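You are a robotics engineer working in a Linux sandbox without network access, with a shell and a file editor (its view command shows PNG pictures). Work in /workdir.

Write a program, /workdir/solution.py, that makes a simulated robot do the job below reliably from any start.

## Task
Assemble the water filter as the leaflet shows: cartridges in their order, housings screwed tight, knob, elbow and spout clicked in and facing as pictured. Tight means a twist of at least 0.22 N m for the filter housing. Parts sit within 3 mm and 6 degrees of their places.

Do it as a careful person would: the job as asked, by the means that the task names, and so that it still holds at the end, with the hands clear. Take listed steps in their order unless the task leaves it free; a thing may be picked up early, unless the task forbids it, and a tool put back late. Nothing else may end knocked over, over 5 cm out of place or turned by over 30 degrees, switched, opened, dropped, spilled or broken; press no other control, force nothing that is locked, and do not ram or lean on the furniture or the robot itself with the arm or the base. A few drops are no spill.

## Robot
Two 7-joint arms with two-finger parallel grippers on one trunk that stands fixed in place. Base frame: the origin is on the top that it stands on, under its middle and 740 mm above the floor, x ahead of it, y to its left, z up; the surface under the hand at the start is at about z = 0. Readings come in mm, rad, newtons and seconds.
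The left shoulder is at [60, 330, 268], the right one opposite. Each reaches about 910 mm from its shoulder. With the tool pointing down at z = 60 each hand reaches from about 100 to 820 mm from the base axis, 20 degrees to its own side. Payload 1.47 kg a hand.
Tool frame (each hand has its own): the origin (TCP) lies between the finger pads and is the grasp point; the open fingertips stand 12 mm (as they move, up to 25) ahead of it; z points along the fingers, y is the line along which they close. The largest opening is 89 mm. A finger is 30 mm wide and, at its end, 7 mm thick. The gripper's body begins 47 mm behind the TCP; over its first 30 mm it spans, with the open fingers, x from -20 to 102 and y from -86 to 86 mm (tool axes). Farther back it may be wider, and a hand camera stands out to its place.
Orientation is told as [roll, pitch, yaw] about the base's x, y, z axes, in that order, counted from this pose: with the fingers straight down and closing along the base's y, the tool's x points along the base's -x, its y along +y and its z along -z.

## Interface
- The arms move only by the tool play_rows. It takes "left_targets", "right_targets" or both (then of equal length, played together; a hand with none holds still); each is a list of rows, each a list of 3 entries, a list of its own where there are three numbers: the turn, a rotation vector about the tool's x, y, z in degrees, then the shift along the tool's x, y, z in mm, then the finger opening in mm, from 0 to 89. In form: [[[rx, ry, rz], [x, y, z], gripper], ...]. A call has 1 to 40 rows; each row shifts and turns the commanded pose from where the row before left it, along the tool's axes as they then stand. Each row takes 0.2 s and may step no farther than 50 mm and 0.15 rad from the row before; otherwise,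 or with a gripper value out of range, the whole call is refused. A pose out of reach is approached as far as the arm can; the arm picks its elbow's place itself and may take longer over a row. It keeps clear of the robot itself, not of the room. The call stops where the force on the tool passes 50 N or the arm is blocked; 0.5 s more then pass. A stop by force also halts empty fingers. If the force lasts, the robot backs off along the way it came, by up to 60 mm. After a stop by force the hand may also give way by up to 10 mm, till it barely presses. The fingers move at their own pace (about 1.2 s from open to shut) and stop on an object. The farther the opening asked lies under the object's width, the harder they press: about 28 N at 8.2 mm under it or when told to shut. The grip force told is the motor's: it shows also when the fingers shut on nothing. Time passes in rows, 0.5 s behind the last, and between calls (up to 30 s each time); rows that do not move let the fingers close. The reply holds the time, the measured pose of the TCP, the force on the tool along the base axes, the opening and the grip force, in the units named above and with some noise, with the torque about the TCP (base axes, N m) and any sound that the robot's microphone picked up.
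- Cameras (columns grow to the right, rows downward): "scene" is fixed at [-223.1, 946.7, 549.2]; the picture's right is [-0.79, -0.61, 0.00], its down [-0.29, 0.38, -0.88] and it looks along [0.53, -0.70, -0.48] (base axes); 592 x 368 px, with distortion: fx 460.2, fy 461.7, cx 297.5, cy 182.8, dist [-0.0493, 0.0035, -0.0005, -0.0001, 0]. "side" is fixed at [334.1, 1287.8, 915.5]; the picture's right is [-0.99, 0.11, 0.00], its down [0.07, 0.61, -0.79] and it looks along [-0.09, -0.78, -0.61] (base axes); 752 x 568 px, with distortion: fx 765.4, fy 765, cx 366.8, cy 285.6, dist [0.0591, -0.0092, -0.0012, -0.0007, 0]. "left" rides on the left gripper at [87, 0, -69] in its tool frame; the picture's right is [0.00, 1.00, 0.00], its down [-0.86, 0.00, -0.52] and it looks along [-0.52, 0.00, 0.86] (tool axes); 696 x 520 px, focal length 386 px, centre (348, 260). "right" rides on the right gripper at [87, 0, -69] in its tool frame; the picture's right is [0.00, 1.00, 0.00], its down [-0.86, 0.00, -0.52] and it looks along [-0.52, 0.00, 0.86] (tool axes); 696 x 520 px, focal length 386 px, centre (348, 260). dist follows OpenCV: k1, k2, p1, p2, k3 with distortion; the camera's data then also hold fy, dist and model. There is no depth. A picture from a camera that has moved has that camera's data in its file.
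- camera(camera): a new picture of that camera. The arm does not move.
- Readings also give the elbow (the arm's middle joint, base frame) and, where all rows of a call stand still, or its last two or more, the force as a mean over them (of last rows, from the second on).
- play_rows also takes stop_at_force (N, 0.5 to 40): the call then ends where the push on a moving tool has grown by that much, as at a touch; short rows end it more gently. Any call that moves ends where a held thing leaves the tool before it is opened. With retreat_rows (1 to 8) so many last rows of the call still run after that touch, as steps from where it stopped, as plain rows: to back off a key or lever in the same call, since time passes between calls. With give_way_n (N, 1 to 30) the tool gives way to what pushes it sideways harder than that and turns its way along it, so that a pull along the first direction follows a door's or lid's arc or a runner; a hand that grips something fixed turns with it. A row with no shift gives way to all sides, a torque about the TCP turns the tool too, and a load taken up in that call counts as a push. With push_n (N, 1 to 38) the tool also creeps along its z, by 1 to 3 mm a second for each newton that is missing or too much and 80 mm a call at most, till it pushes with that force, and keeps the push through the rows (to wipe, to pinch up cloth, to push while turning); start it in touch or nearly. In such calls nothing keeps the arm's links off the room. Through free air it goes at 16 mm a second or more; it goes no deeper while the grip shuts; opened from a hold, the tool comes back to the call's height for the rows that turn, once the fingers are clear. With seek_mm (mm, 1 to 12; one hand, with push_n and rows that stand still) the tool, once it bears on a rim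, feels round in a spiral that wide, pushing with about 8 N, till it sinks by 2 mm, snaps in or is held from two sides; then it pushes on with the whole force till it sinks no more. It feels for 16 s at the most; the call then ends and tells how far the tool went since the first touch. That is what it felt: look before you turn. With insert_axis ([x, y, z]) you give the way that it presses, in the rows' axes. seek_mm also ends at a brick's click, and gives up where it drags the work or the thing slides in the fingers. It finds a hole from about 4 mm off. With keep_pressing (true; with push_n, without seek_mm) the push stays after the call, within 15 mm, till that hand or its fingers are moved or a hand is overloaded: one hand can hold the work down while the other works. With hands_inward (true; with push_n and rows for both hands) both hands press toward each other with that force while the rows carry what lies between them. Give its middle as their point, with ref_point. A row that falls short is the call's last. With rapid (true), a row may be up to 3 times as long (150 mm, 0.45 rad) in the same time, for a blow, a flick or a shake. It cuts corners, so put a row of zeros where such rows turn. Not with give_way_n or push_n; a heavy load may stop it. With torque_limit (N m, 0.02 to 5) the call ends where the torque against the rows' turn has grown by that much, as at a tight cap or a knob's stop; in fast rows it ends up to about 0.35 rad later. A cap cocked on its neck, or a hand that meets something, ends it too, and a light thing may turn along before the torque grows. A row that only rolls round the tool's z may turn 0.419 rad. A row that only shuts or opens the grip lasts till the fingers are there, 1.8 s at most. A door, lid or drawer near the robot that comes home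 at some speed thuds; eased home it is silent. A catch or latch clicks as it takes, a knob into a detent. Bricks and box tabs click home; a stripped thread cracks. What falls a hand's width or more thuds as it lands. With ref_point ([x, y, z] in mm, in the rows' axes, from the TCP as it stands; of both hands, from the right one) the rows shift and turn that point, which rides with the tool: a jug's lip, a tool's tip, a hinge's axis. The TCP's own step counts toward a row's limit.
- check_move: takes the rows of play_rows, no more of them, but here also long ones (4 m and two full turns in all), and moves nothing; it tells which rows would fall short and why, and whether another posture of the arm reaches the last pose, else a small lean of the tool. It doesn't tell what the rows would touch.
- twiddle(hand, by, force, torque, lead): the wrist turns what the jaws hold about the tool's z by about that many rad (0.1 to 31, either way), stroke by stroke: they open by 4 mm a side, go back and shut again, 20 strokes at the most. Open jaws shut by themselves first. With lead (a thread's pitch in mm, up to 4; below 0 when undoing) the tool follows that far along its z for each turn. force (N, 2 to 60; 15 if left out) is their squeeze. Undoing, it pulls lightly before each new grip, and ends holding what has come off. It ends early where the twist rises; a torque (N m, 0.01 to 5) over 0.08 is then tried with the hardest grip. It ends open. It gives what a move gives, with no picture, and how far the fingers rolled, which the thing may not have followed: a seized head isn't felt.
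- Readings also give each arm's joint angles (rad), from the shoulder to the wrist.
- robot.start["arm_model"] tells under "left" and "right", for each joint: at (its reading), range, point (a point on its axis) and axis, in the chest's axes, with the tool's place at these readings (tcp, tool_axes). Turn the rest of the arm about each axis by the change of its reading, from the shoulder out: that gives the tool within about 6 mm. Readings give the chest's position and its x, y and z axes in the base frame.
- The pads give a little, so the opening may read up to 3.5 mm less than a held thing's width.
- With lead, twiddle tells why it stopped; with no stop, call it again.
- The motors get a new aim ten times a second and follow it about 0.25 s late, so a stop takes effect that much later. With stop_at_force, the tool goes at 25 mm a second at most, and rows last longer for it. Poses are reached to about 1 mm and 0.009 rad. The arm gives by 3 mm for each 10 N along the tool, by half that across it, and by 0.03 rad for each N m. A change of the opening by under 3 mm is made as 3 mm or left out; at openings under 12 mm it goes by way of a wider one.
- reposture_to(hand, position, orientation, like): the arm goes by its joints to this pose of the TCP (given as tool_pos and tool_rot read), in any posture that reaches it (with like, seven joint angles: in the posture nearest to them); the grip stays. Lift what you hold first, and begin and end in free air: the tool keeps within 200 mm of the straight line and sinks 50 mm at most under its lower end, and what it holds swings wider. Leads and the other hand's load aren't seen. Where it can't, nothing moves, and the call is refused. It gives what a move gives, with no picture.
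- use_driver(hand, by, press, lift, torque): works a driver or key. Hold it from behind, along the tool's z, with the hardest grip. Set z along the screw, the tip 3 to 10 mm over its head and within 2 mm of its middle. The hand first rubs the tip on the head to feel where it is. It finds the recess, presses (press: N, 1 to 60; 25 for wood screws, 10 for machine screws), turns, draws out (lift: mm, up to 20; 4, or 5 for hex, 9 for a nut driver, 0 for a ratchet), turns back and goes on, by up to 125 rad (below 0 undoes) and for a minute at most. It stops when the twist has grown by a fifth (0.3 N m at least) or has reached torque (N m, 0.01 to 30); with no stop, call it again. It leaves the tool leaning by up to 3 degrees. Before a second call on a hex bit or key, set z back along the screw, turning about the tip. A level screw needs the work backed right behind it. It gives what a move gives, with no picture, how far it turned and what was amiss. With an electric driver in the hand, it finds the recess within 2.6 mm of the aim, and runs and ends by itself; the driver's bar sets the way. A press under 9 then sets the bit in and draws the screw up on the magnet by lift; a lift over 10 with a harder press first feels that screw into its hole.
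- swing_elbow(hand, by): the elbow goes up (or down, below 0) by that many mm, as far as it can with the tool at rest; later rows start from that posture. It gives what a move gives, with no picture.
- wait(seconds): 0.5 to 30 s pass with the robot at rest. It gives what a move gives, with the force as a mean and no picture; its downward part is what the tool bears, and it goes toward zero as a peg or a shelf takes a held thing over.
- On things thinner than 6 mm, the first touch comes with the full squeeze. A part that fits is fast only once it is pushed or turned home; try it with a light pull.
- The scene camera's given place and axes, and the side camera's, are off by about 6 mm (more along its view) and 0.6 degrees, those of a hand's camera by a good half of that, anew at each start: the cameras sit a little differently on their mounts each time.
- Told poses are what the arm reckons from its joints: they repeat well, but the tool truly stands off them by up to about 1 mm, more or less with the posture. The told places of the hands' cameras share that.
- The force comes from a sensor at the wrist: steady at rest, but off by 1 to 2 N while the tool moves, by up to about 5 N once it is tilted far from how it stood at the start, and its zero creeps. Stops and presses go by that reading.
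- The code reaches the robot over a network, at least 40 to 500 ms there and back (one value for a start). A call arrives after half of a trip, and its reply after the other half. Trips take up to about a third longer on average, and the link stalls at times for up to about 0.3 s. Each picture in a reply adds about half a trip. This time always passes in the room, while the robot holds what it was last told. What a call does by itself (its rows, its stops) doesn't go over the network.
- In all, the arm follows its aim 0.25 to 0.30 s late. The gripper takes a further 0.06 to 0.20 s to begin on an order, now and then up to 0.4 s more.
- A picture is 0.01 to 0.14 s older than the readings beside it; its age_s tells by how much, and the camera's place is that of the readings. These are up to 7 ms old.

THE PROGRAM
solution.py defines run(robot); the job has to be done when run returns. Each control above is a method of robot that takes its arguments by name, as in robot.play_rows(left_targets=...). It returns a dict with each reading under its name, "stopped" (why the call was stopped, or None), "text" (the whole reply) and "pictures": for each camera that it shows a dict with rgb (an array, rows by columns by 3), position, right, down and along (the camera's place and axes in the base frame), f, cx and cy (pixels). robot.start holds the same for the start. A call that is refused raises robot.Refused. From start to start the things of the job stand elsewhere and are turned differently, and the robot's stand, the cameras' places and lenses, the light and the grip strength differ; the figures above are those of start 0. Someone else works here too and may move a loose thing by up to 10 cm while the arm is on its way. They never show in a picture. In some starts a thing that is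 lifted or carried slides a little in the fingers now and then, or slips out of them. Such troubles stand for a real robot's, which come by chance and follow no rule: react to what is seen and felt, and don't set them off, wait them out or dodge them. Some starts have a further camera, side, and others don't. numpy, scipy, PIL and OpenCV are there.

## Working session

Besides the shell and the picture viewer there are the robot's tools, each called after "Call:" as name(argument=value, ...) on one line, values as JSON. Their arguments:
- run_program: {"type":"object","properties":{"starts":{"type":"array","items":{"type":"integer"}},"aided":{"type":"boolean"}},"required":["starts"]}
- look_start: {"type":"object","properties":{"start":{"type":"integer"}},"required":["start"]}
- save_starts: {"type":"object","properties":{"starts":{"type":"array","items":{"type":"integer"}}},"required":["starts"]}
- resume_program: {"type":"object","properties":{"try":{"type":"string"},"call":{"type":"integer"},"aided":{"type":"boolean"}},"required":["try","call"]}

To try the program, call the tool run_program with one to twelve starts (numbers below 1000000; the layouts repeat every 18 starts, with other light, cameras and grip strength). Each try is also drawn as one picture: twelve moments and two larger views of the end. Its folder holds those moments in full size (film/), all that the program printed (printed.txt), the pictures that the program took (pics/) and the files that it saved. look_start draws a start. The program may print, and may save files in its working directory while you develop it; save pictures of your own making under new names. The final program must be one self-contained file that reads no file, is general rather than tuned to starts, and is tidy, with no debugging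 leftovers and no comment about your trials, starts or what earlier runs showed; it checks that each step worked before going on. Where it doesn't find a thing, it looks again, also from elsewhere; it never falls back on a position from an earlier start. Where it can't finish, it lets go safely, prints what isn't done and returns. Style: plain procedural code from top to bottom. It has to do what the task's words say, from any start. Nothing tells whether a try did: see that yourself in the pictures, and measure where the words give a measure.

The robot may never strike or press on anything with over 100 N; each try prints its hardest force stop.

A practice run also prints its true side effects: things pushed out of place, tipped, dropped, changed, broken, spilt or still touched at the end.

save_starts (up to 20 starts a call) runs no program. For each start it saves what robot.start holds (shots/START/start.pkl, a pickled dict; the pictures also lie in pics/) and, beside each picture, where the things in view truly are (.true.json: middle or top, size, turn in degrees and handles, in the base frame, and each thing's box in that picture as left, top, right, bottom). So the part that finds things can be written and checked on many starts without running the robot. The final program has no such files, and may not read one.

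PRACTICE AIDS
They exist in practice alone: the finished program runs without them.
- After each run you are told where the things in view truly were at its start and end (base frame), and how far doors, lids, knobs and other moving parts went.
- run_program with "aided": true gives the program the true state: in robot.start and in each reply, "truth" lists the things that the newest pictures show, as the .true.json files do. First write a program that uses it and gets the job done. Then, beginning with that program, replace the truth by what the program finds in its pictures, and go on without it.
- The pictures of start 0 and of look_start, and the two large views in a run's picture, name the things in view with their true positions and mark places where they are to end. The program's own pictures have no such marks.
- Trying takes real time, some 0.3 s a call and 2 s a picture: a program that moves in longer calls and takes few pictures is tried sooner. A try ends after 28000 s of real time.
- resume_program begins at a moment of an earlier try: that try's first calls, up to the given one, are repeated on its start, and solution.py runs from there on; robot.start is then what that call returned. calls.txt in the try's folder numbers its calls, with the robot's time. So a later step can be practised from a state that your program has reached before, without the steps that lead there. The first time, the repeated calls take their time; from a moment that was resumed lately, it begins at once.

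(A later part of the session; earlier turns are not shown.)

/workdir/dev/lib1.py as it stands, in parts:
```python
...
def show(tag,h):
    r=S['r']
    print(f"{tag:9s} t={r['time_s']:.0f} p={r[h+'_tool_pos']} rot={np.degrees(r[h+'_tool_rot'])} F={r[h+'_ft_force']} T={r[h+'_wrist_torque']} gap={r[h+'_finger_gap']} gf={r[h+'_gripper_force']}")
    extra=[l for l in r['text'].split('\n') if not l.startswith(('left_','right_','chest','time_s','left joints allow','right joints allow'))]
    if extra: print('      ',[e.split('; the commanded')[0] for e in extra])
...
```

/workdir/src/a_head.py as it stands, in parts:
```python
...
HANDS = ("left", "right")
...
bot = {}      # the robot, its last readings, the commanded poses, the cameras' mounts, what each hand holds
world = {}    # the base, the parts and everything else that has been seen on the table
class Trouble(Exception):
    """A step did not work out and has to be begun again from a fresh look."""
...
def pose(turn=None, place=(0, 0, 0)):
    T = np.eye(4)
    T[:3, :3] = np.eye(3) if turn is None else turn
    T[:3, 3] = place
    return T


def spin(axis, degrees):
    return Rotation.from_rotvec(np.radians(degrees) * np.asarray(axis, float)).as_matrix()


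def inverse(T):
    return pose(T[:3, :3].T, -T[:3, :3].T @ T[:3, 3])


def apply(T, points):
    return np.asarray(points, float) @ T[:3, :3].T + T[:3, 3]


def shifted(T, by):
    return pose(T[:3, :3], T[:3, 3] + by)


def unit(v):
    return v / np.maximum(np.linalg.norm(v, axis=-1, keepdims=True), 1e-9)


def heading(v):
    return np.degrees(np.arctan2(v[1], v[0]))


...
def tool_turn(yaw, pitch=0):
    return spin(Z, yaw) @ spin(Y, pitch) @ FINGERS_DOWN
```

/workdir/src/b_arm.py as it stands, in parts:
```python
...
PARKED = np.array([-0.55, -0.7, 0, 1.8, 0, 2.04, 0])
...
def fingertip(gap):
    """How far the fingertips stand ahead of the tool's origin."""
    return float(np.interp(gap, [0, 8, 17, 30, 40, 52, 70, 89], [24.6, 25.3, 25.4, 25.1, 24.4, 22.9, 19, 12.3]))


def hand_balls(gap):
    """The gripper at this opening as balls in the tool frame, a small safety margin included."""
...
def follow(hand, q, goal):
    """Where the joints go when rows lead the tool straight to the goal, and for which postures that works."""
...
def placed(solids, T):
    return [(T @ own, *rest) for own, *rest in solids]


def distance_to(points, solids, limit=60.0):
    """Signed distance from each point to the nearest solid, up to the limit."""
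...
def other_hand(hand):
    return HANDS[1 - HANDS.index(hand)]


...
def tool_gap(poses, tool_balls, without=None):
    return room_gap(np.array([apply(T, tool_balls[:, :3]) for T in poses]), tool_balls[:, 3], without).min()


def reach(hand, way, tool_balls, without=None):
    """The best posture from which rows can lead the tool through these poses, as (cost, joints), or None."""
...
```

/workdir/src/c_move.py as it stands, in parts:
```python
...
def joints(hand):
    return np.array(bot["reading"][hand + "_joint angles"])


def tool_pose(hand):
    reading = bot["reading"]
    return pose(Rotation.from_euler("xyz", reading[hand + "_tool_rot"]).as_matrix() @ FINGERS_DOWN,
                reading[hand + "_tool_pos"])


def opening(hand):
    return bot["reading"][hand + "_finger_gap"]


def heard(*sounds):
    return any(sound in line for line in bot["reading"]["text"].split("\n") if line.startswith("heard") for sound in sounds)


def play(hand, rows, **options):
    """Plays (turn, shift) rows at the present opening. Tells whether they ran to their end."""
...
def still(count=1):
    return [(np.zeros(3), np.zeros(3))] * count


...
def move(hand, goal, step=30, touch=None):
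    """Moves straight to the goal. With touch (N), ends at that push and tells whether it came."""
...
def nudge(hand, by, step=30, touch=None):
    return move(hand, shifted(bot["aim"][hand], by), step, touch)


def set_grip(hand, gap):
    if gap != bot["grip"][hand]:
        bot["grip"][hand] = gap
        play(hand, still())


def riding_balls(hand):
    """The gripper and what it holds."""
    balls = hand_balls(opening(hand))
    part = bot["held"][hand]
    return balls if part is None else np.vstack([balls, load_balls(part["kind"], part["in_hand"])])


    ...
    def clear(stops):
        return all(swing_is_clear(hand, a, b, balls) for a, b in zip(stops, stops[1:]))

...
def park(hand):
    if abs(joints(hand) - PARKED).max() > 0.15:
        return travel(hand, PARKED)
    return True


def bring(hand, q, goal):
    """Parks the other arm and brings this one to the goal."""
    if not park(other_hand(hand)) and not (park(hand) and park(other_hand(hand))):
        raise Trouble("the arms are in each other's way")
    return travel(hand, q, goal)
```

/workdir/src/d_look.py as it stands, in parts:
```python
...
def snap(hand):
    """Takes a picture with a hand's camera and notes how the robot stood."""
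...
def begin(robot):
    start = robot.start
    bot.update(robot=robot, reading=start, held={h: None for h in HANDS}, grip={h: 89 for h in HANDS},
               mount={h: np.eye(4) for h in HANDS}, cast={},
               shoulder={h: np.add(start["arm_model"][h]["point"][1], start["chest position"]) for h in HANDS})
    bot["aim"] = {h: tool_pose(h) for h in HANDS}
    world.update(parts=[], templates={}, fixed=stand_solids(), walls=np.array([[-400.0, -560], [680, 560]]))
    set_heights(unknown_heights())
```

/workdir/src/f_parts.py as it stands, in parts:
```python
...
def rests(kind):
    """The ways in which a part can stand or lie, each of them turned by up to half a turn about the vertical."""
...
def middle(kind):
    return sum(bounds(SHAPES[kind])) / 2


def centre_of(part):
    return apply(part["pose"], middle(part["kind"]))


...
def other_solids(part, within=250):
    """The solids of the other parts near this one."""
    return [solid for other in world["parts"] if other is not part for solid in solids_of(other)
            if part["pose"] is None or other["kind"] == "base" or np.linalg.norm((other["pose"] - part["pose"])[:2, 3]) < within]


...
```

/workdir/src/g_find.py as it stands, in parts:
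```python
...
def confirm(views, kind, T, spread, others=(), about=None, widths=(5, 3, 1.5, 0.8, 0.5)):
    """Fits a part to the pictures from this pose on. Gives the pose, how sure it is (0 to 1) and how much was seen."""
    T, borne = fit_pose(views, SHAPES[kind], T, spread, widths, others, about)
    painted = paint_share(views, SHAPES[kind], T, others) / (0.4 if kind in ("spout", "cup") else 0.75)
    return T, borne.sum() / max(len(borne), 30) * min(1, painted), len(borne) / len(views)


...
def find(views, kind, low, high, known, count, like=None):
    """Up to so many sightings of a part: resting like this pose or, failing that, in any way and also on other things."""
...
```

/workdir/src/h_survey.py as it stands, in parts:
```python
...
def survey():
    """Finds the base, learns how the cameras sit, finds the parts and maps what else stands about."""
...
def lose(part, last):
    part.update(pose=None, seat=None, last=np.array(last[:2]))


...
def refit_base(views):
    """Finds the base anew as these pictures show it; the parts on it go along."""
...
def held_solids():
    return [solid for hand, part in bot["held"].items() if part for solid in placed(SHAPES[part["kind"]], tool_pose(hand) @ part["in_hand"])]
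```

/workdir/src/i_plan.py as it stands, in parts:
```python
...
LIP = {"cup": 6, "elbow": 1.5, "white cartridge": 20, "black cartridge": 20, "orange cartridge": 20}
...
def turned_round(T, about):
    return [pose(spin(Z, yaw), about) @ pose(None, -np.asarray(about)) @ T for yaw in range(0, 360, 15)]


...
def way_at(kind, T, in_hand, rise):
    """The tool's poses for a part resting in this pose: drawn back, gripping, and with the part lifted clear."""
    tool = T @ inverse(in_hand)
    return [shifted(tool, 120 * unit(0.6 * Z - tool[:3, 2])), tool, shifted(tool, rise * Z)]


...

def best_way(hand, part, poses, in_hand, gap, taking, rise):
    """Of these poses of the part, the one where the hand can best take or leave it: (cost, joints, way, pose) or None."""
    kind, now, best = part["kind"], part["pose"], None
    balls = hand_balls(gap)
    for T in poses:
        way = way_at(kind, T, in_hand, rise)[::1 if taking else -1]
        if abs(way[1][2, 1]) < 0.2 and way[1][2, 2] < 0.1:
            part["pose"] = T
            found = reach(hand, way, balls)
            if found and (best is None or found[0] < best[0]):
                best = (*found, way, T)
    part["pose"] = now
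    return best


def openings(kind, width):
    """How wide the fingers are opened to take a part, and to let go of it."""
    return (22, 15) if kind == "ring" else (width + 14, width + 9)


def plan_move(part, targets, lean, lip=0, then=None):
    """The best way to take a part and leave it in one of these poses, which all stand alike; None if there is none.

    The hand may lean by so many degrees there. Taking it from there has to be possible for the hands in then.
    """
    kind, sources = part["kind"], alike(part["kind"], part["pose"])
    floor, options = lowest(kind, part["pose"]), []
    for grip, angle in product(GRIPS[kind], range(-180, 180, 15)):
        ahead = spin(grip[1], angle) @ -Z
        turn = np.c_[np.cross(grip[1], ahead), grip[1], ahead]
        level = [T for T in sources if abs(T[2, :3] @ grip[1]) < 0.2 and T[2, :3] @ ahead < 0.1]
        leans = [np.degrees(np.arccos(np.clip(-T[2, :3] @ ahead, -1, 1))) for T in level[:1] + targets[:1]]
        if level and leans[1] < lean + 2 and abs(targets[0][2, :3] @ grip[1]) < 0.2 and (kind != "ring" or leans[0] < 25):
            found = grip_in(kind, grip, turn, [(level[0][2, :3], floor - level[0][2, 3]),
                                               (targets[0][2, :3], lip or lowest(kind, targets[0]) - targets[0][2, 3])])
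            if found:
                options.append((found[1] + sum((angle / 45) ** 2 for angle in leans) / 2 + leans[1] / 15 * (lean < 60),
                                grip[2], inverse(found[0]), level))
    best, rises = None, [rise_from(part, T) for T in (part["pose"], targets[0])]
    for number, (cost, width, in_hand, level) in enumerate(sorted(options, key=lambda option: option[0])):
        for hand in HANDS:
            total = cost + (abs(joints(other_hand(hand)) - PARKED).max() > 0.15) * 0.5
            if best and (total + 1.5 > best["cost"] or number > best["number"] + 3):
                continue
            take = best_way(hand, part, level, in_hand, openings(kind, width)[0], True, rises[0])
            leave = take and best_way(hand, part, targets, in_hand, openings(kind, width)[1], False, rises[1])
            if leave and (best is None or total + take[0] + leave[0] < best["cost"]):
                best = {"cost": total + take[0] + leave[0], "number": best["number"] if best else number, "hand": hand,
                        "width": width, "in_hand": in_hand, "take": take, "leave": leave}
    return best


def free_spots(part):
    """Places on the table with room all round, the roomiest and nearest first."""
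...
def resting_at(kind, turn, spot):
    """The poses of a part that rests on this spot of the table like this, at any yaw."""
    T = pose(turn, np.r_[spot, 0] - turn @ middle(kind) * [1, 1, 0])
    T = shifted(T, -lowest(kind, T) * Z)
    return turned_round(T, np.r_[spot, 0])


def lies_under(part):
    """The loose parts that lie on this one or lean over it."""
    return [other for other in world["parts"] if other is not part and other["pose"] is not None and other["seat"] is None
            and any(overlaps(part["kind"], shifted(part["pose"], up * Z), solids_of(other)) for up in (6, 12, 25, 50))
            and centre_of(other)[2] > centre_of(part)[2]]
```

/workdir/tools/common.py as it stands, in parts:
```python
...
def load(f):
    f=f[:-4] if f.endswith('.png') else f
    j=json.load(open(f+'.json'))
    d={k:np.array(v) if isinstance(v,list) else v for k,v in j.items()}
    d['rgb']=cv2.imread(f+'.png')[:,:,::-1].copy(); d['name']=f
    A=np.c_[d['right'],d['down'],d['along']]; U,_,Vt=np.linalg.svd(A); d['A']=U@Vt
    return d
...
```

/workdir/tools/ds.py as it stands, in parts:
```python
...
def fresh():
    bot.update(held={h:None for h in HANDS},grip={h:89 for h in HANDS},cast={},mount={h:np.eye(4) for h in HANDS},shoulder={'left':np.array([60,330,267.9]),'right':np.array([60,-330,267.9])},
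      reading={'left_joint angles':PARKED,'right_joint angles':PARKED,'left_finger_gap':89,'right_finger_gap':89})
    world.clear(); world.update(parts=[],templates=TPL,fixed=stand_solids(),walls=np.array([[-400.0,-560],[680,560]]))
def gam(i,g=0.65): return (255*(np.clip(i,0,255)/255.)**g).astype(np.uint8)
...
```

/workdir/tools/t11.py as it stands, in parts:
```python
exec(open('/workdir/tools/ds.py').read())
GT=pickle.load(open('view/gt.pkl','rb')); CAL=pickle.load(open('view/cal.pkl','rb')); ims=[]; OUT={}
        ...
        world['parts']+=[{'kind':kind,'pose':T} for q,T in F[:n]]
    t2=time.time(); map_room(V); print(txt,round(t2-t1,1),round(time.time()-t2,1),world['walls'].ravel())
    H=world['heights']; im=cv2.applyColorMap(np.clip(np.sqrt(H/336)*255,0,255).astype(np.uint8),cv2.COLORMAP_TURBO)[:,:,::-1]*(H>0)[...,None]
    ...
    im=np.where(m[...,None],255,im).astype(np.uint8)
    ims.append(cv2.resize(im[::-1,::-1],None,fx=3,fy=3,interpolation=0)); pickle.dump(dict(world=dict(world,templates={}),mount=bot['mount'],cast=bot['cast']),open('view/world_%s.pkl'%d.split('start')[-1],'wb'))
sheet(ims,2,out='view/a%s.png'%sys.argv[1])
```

```bash
cd /workdir && python - <<'E'
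s=open('src/i_plan.py').read()
old=s[s.index("def best_way"):s.index("def openings")]
new='''def best_way(hand, part, poses, in_hand, gap, taking, rise):
    """Of these poses of the part, the one where the hand can best take or leave it: (cost, joints, way, pose) or None."""
    kind, balls, options = part["kind"], hand_balls(gap), []
    back, tool, _ = way_at(kind, poses[0], in_hand, rise)
    for share in (0, 0.2, 0.4):
        if (distance_to(apply(tool + share * (back - tool), balls[:, :3]), placed(SHAPES[kind], poses[0])) < balls[:, 3] - 1).any():
            return None
    for T in poses:
        way = way_at(kind, T, in_hand, rise)[::1 if taking else -1]
        found = reach(hand, way, balls, part)
        if found:
            options.append((found[0] + world["chance"].uniform(0, world["unrest"]), found[1], way, T))
    return min(options, key=lambda option: option[0], default=None)


'''
s=s.replace(old,new)
old=s[s.index("def openings"):s.index("def plan_move")]
new='''def wide_for(kind, width):
    """How wide the fingers are opened to come down round a part."""
    return 22 if kind == "ring" else width + 13


'''
s=s.replace(old,new)
s=s.replace("openings(kind, width)[0]","wide_for(kind, width)").replace("openings(kind, width)[1]","width + 11")
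s=s.replace("def plan_move(part, targets, lean, lip=0, then=None):","def plan_move(part, targets, lean=100, lip=0):")
s=s.replace("The hand may lean by so many degrees there. Taking it from there has to be possible for the hands in then.","The hand may lean by so many degrees there, and its fingers stay above the lip, a level on the part.")
s=s.replace('''        leans = [np''','''        level = [T for T in level if abs(T[2, :3] @ ahead - min(T[2, :3] @ ahead for T in level)) < 0.15]
        leans = [np''')
open('src/i_plan.py','w').write(s)
s=open('src/d_look.py').read()
s=s.replace("world.update(parts=[], templates={}, fixed","world.update(parts=[], templates={}, chance=np.random.default_rng(0), unrest=0,\n                 fixed")
open('src/d_look.py','w').write(s)
E
sed -i "s/world.update(parts=\[\],templates=TPL,/world.update(parts=[],templates=TPL,chance=np.random.default_rng(0),unrest=0,/" tools/ds.py
cat > src/j_work.py <<'E'
# ---------------------------------------------------------------- taking and leaving parts

# For each part, heights over its seat: where it may first touch, and where it rests before it is pressed, screwed or
# dropped home; and how far the hand may lean as it puts the part there.
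CARTRIDGE_FIT = (27, 0, 45)
FITS = {"ring": (21, 19, 0), "white cartridge": CARTRIDGE_FIT, "black cartridge": CARTRIDGE_FIT,
        "orange cartridge": CARTRIDGE_FIT, "cap": (7, 0, 30), "housing": (87, 10, 0), "knob": (11, 1.5, 15),
        "cup": (6, 0, 30), "elbow": (14.5, 1.5, 15), "spout": (15, 1, 15)}
FEELERS = [np.zeros(3)] + [spin(Z, 360 * k / count + 30) @ X * radius for radius, count in ((0.8, 6), (1.6, 10)) for k in range(count)]
THREAD_PITCH = 3
TIGHT = 0.33


def tilt_between(T, other):
    return np.degrees(np.arccos(np.clip(T[:3, 2] @ other[:3, 2], -1, 1)))


def look_again(part, views):
    """Brings a loose part's pose up to date from close pictures, or marks it as lost."""
    kind, was, others = part["kind"], part["pose"], other_solids(part)
    askew = 3 < tilt_between(was, np.eye(4)) % 90 < 87
    T, sure, _ = confirm(views, kind, was, [3, 3, 2, 4, 4, 5] if askew else [3, 3, 0.5, 0.7, 0.7, 5], others)
    note("look_again", kind, sure, apply(T - was, middle(kind)), tilt_between(T, was))
    if sure < 0.5:
        here = centre_of(part)[:2]
        found = find(views, kind, here - 130, here + 130, others, 1, [was])
        if found and found[0][0] > max(sure + 0.1, 0.42):
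            sure, T = found[0]
            part["pose"] = T
            raise Trouble(f"the {kind} has moved")
    if sure < 0.3:
        lose(part, centre_of(part))
        raise Trouble(f"the {kind} is not where it was")
    part["pose"] = T


def check_load(hand):
    part = bot["held"][hand]
    if part and opening(hand) < 0.8 * part["width"] - 2.5 + 0.1 * part["width"] * (part["width"] > 30):
        bot["held"][hand] = None
        lose(part, tool_pose(hand)[:3, 3])
        raise Trouble(f"the {part['kind']} slipped out of the {hand} hand")


def take(part, plan):
    """Looks at the part from just above it, comes down round it, grips it and lifts it clear."""
    hand, kind, width = plan["hand"], part["kind"], plan["width"]
    _, q, way, part["pose"] = plan["take"]
    if not bring(hand, q, way[0]):
        raise Trouble(f"the {hand} arm has no clear way to the {kind}")
    set_grip(hand, wide_for(kind, width))
    look_again(part, [snap(hand)])
    back, tool, lifted = way_at(kind, part["pose"], plan["in_hand"], way[2][2, 3] - way[1][2, 3])
    if tool_gap([back, (back + tool) / 2, tool], hand_balls(wide_for(kind, width)), part) < -1:
        raise Trouble(f"there is no room round the {kind}")
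    move(hand, back)
    near = tool + (back - tool) * 0.06
    blocked = move(hand, near, 5, touch=5)
    if not blocked and kind == "ring":
        move(hand, shifted(tool, -2.5 * Z), 0.8, touch=2)
    elif blocked or move(hand, tool, 2, touch=4) and np.linalg.norm((tool_pose(hand) - tool)[:3, 3]) > 2.5:
        move(hand, back)
        raise Trouble(f"the fingers met something on their way to the {kind}")
    set_grip(hand, width - 10 if width > 22 else 0)
    note("grip", kind, opening(hand), (tool_pose(hand) - tool)[:3, 3])
    if abs(opening(hand) - width + 0.7) > 3:
        set_grip(hand, wide_for(kind, width))
        move(hand, back)
        raise Trouble(f"the fingers did not close on the {kind}")
    in_hand = shifted(plan["in_hand"], (inverse(tool_pose(hand)) @ tool)[:3, 3] * [1, 0, 1])
    part.update(home=plan["take"], pose=None, in_hand=in_hand, width=width)
    bot["held"][hand] = part
    nudge(hand, 18 * Z, 5)
    move(hand, lifted, 15)
    check_load(hand)


def measure_load(hand, view):
    """Finds how the part sits in the hand, for it may have slid or tipped between the fingers."""
    part = bot["held"][hand]
    pinch = view["tool"] @ pose(None, (fingertip(part["width"]) - 8) * Z)
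    was = view["tool"] @ part["in_hand"]
    T, sure, _ = confirm([view], part["kind"], was, [1, 0.4, 0.4, 0.5, 0.6, 1], about=pinch, widths=(2, 1, 0.6, 0.4))
    first = sure
    for drop, tip in product((0, 5, 10), (0, 9, -9, 18, -18)):
        start = shifted(pinch @ pose(spin(Y, tip)) @ inverse(pinch) @ was, -drop * Z)
        other, other_sure, _ = confirm([view], part["kind"], start, [3, 0.5, 3, 1.5, 6, 2], about=pinch, widths=(4, 2, 1, 0.6, 0.4))
        if other_sure > max(sure, first + 0.07):
            T, sure = other, other_sure
        if sure > 0.55:
            break
    change = inverse(pinch) @ T @ inverse(was) @ pinch
    note("in hand", part["kind"], first, sure, change[:3, 3], np.degrees(Rotation.from_matrix(change[:3, :3]).as_rotvec()))
    if sure > 0.25:
        part["in_hand"] = inverse(view["tool"]) @ T


def tool_for(hand, T):
    """The tool's pose that brings the held part into this pose. A round part may be turned in any way about its axis."""
    part = bot["held"][hand]
    tool = T @ inverse(part["in_hand"])
    if part["kind"] not in FACING and abs(T[2, 2]) > 0.9:
        tool = pose(spin(Z, heading(bot["aim"][hand][:3, 1]) - heading(tool[:3, 1])), T[:3, 3]) @ pose(None, -T[:3, 3]) @ tool
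    return tool


def has_room(hand, tool):
    part = bot["held"][hand]
    balls = hand_balls(part["width"] + 9)
    return (tool_gap([tool], balls, part) > -2 and (apply(tool, balls[:, :3])[:, 2] - balls[:, 3]).min() > -2.5
            and follow(hand, joints(hand), tool)[1][0])


def carry(hand, leg):
    if not bring(hand, leg[1], leg[2][0]):
        raise Trouble(f"the {hand} arm has no clear way with the {bot['held'][hand]['kind']}")
    check_load(hand)


def let_go(hand, T):
    """Opens the fingers round a part that now rests in this pose, and draws back."""
    part = bot["held"][hand]
    set_grip(hand, 15 if part["kind"] == "ring" else part["width"] + 10)
    part["pose"], bot["held"][hand] = T, None
    play(hand, still(2))
    back = unit(0.6 * Z - bot["aim"][hand][:3, 2])
    nudge(hand, 30 * back, 6)
    nudge(hand, 90 * back)


def put_down(hand, leg):
    """Sets the held part down on the table, or back where it came from, feeling for the touch."""
    part, (_, _, way, T) = bot["held"][hand], leg
    carry(hand, leg)
    measure_load(hand, snap(hand))
    tool = tool_for(hand, T)
    if not has_room(hand, tool):
        tool = way[1]
        T = tool @ part["in_hand"]
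    move(hand, pose(tool[:3, :3], [*tool[:2, 3], bot["aim"][hand][2, 3]]))
    if part["kind"] in FACING and T[2, 2] > 0.9:
        if not move(hand, shifted(tool, 20 * Z), 5, touch=5):
            feel_in(hand, tool, 18, 3)
    elif not move(hand, shifted(tool, 8 * Z), 5, touch=4):
        move(hand, shifted(tool, -12 * Z), 1, touch=2.5)
    check_load(hand)
    note("put down", part["kind"], (tool_pose(hand) - tool)[:3, 3])
    let_go(hand, T)


def feel_in(hand, tool, height, slack):
    """Lowers the held part from this height over the pose till it rests, feeling round where it sticks at a rim."""
    for count, off in enumerate(FEELERS):
        move(hand, shifted(tool, off + height * Z), 3)
        note("  over", (tool_pose(hand) - shifted(tool, off + height * Z))[:3, 3])
        move(hand, shifted(tool, off - 4 * Z), 1.2, touch=3)
        check_load(hand)
        left = tool_pose(hand)[2, 3] - tool[2, 3]
        note("  felt", count, off, left, (tool_pose(hand) - tool)[:3, 3])
        if left < slack:
            return True
        height = left + 2.5
    return False


def put_on_base(hand, leg):
    """Carries the held part over its place, aims by a picture of both, and lowers it till it rests. Gives its pose."""
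    part, base = bot["held"][hand], world["base"]
    kind, (entry, rest, _) = part["kind"], FITS[part["kind"]]
    on_base = inverse(base["pose"]) @ leg[3]
    carry(hand, leg)
    for height in (entry - rest + 12, entry - rest + 3):
        view = snap(hand)
        check_load(hand)
        measure_load(hand, view)
        refit_base([view])
        T = base["pose"] @ on_base
        if kind == "cap":
            T = pose(T[:3, :3], cartridge_top([view], T) - 6.4 * Z)
        tool = tool_for(hand, T)
        note("aim", kind, (T - leg[3])[:3, 3], (tool - leg[2][1])[:3, 3])
        if not has_room(hand, tool):
            raise Trouble(f"the {kind} has slid too far in the fingers")
        move(hand, pose(tool[:3, :3], [*tool[:2, 3], max(bot["aim"][hand][2, 3], tool[2, 3] + height)]))
        if move(hand, shifted(tool, height * Z), 5, touch=4):
            raise Trouble(f"the {kind} met something over its place")
    if not feel_in(hand, tool, height, 2.5):
        raise Trouble(f"the {kind} does not go in")
    return T


def cartridge_top(views, T):
    """The middle of the top of the cartridge under this pose."""
    part = min((part for part in world["parts"] if "cartridge" in part["kind"] and part["seat"] is not None),
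               key=lambda part: np.linalg.norm((part["pose"] - T)[:2, 3]))
    others = other_solids(part) + held_solids()
    fit, sure, _ = confirm(views, part["kind"], part["pose"], [0.4, 0.4, 0.3, 1, 1, 0.1], others, part["pose"], (2, 1, 0.6, 0.4))
    note("cartridge top", sure, apply(fit - part["pose"], 85.4 * Z))
    return apply(fit if sure > 0.25 else part["pose"], 85.4 * Z)


def click_in(hand):
    """Presses the held part straight down, harder and harder, till it clicks."""
    for force in (17, 23, 30):
        play(hand, still(4), push_n=force, insert_axis=(-bot["aim"][hand][2, :3]).tolist())
        note("  press", force, tool_pose(hand)[:3, 3], bot["reading"][hand + "_ft_force"], bot["reading"]["text"].split("\n")[-2:])
        bot["aim"][hand] = tool_pose(hand)
        if heard("snap", "click"):
            return True
    return False


def screw_on(hand, seat):
    """Takes a new grip on the housing, square to its neck, and turns it till it is tight."""
    set_grip(hand, 62)
    height = seat[2, 3] + FITS["housing"][1] + 70 + fingertip(51)
    move(hand, pose(tool_turn(heading(-bot["aim"][hand][:3, 0])), [*seat[:2, 3], height]), 3)
    for attempt in range(3):
        bot["reading"] = bot["robot"].twiddle(hand=hand, by=22, force=20, torque=TIGHT, lead=THREAD_PITCH)
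        bot["aim"][hand], bot["grip"][hand] = tool_pose(hand), opening(hand)
        note("  twiddle", tool_pose(hand)[:3, 3], bot["reading"]["text"].split("\n")[-3:])
        if "rose to the torque" in bot["reading"]["text"]:
            return True
    return False


def is_seated(part, seat, views):
    """Whether the pictures show the part in its seat. Its pose becomes what they show."""
    kind = part["kind"]
    refit_base(views)
    T = world["base"]["pose"] @ seat
    fit, sure, _ = confirm(views, kind, T, [1, 1, 2, 2, 2, 4], other_solids(part), widths=(3, 1.5, 0.8, 0.5))
    off = apply(fit - T, middle(kind))
    turned = np.degrees(np.arccos(np.clip(fit[:3, 0] @ T[:3, 0], -1, 1))) if kind in FACING else 0
    note("seated?", kind, sure, off, tilt_between(fit, T), turned)
    good = sure > 0.35 and np.linalg.norm(off) < 2.3 and max(tilt_between(fit, T), turned) < 4.5
    part["pose"] = T if good else fit
    return good


E
cat > src/k_main.py <<'E'
# ---------------------------------------------------------------- the job

def seat_at(place, height, facing=0):
    return pose(spin(Z, facing), [*place, height])


# The leaflet's steps in their order: each part and its pose on the base.
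STEPS = ([("ring", seat_at(neck, PLATE)) for neck in NECKS]
         + [(colour + " cartridge", seat_at(neck, PLATE)) for colour, neck in zip(("white", "black", "orange"), NECKS)]
         + [("cap", seat_at(neck, 111)) for neck in NECKS]
         + [("housing", seat_at(neck, 36)) for neck in NECKS]
         + [("knob", seat_at(SHAFT, 38)), ("cup", seat_at(DRIP_RING, PLATE)),
            ("elbow", seat_at(INLET, 48, 90)), ("spout", seat_at(OUTLET, 34, 180))])


def plan_fitting(part, seat, any_facing=False):
    kind = part["kind"]
    T = shifted(world["base"]["pose"] @ seat, FITS[kind][1] * Z)
    targets = turned_round(T, T[:3, 3]) if any_facing or kind not in FACING else [T]
    return plan_move(part, targets, 100 if any_facing else FITS[kind][2], LIP.get(kind, 0))


def fit(part, seat, plan):
    """Takes the part, puts it in its seat, makes it fast and checks it."""
    hand, kind = plan["hand"], part["kind"]
    take(part, plan)
    T = put_on_base(hand, plan["leave"])
    fast = True
    if kind == "housing":
        fast = screw_on(hand, world["base"]["pose"] @ seat)
    elif kind in ("knob", "elbow", "spout"):
        fast = click_in(hand)
    let_go(hand, T)
    set_grip(hand, 89)
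    if not is_seated(part, seat, [snap(hand)]) or not fast:
        raise Trouble(f"the {kind} is not home")
    part["seat"] = seat


def restage(part, seat):
    """Stands a part up, or brings it to a better spot, from where it can be fitted. Tells whether there was a way."""
    kind, was = part["kind"], part["pose"]
    if kind in FACING and np.linalg.norm((was - world["base"]["pose"] @ seat)[:2, 3]) > 5:
        plan = plan_fitting(part, seat, any_facing=True)
        if plan:
            take(part, plan)
            let_go(plan["hand"], put_on_base(plan["hand"], plan["leave"]))
            return True
    if kind in FACING or was[2, 2] < -0.5 and kind not in ("ring",) and "cartridge" not in kind:
        return put_aside(part, spin(X, 90 * np.sign(was[2, 1] + 0.01)) if kind in FACING else ROLLED)
    for spot in free_spots(part):
        targets = resting_at(kind, UPRIGHT, spot)
        plan = plan_move(part, targets)
        part["pose"] = targets[0]
        plan = plan if plan and plan_fitting(part, seat) else None
        part["pose"] = was
        if plan:
            take(part, plan)
            put_down(plan["hand"], plan["leave"])
            return True
    return False


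def put_aside(part, turn=None):
    """Lays a part on a free spot, resting as it does now unless another way is given. Tells whether there was a way."""
    if turn is None:
        turn = max(rests(part["kind"]), key=lambda rest: rest[2] @ part["pose"][2, :3])
        if part["kind"] in FACING and turn[2, 2] > 0.5:
            return False
    for spot in free_spots(part)[:4]:
        plan = plan_move(part, resting_at(part["kind"], turn, spot))
        if plan:
            take(part, plan)
            put_down(plan["hand"], plan["leave"])
            return True
    return False


def advance(kind, seat):
    """Does the next thing that brings such a part nearer to this seat."""
    loose = [part for part in world["parts"] if part["seat"] is None]
    for part in loose:
        if part["pose"] is None and part["last"] is not None and not search(part):
            part["last"] = None
    place = (world["base"]["pose"] @ seat)[:3, 3]
    ours = [part for part in loose if part["kind"] == kind]
    seen = sorted((part for part in ours if part["pose"] is not None), key=lambda part: np.linalg.norm((centre_of(part) - place)[:2]))
    others = [part for part in loose if part["kind"] != kind and part["pose"] is not None]
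    if not seen:
        for other in others:
            if other["kind"] not in ("ring", "spout") and centre_of(other)[2] > middle(other["kind"])[2] * (other["pose"][2, 2] > 0.9) + 12 * (other["pose"][2, 2] < 0.9) + 1 and other["kind"] != "housing":
                ours[0]["last"] = centre_of(other)[:2]
                if put_aside(other):
                    return
        if not search(ours[0]):
            raise Trouble(f"no {kind} is to be seen")
        return
    free = [part for part in seen if not lies_under(part)]
    for part in free:
        plan = plan_fitting(part, seat)
        if plan:
            return fit(part, seat, plan)
    for part in free:
        if restage(part, seat):
            return
    near = sorted(((np.linalg.norm((centre_of(other) - centre_of(part))[:2]), k) for k, other in enumerate(others) for part in seen))
    for distance, k in near[:4]:
        if distance < 150 and put_aside(others[k]):
            return
    raise Trouble(f"no hand can get at the {kind}")


def recover():
    """Gets the hands free and up after a trouble: what is still held goes back to where it came from."""
    for hand in HANDS:
        try:
            check_load(hand)
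        except Trouble as trouble:
            print(trouble)
        try:
            part = bot["held"][hand]
            bot["aim"][hand] = tool_pose(hand)
            balls = riding_balls(hand)
            low = (apply(tool_pose(hand), balls[:, :3])[:, 2] - balls[:, 3]).min()
            if low < 150:
                nudge(hand, (150 - low) * Z, 8)
            if part:
                put_down(hand, part["home"])
        except Trouble as trouble:
            print(trouble)


def install(kind, seat):
    for attempt in range(14):
        if any(part["seat"] is seat for part in world["parts"]):
            return True
        try:
            advance(kind, seat)
        except Trouble as trouble:
            print(trouble)
            world["unrest"] += 0.7
            recover()
    return any(part["seat"] is seat for part in world["parts"])


def run(robot):
    begin(robot)
    survey()
    for kind, seat in STEPS:
        world["unrest"] = 0
        if not install(kind, seat):
            print(f"Not done: the {kind} and all that follows it.")
            break
    for hand in HANDS:
        park(hand)
E
cat > tools/t12.py <<'E'
# offline planning over the recorded layouts
exec(open('/workdir/tools/ds.py').read())
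def note(*a): pass
def take(part,plan):
    w=plan['take'][2][1]; l=plan['leave'][2][1]
    print('  ',part['kind'][:6],plan['hand'][0],'%.1f'%plan['cost'],'lean %.0f>%.0f'%tuple(np.degrees(np.arccos(-x[2,2])) for x in(w,l)),end=';') if VERB else 0
    global LAST; LAST=part; C.append(plan['cost'])
    bot['reading'][plan['hand']+'_joint angles']=plan['leave'][1]; bot['reading'][other_hand(plan['hand'])+'_joint angles']=PARKED
def put_down(hand,leg): LAST['pose']=leg[3]
def put_on_base(hand,leg): return leg[3]
def let_go(hand,T): LAST['pose']=T
def fit(part,seat,plan): take(part,plan); part.update(pose=world['base']['pose']@seat,seat=seat)
def search(part): return False
def recover(): pass
VERB=len(sys.argv)>2
for n in sys.argv[1].split(','):
    W=pickle.load(open('view/world_%s.pkl'%n,'rb')); fresh(); world.update(W['world']); world['base']=world['parts'][0]; C=[]
    for p in world['parts']: p.update(seat=None,last=None)
    world['base']['seat']=np.eye(4); t0=time.time()
    for kind,seat in STEPS:
        world['unrest']=0
        for k in range(4):
            if any(p['seat'] is seat for p in world['parts']): break
            try: advance(kind,seat)
            except (Trouble,IndexError) as e: print(n,'TROUBLE',e); break
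    print('\n' if VERB else '',n,'moves',len(C),'max cost %.1f'%max(C),'time %.0f'%(time.time()-t0))
E
sed -i 's/map_room(V)/map_clutter(V)/' tools/t11.py; python tools/t11.py 0 2 > /tmp/a.txt & python tools/t11.py 1 2 | grep -c '[~!]'; wait; grep '[~!]' /tmp/a.txt; python tools/t12.py 0 v
```

```text
0
 ring 0.89 0.89 0.82 hous 0.83 0.68~ 0.60 oran 0.84 blac 0.72 whit 0.76 elbo 0.75 cap 0.84 0.83 0.73 knob 0.62 cup 0.90 spou 0.47 14.2 0.8 [-400. -684.  740. 1156.]
   orange l 1.4 lean 15>15;   white  l 0.2 lean 0>0;   orange l 0.8 lean 0>0;   orange l 0.6 lean 0>0;   orange l 0.6 lean 0>0;   orange l 0.6 lean 0>0;   orange l 0.6 lean 0>0;   orange l 0.6 lean 0>0;   orange l 0.6 lean 0>0;   orange l 0.6 lean 0>0;   orange l 0.6 lean 0>0;   orange l 0.6 lean 0>0;   white  l 1.1 lean 0>0;   black  l 0.8 lean 0>0;   orange l 0.5 lean 0>0;   cap l 2.3 lean 0>0;   cap l 7.1 lean 30>30;   cap l 1.5 lean 0>0;   housin r 7.1 lean 30>60;   housin r 6.3 lean nan>0;   housin r 9.0 lean 15>75;   housin l 2.0 lean 0>0;   elbow l 3.1 lean 0>nan;   housin l 2.9 lean 30>60;   housin l 1.3 lean 0>0;   knob l 3.4 lean 0>0;   cup r 3.1 lean 1>0;   elbow l 7.5 lean 15>75;   ring l 3.2 lean 0>0;   ring l 2.1 lean 0>0;   ring l 1.5 lean 0>0;   spout l 0.7 lean 1>0;
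 0 moves 32 max cost 9.0 time 390/workdir/tools/t12.py:6: RuntimeWarning: invalid value encountered in arccos
  print('  ',part['kind'][:6],plan['hand'][0],'%.1f'%plan['cost'],'lean %.0f>%.0f'%tuple(np.degrees(np.arccos(-x[2,2])) for x in(w,l)),end=';') if VERB else 0
```

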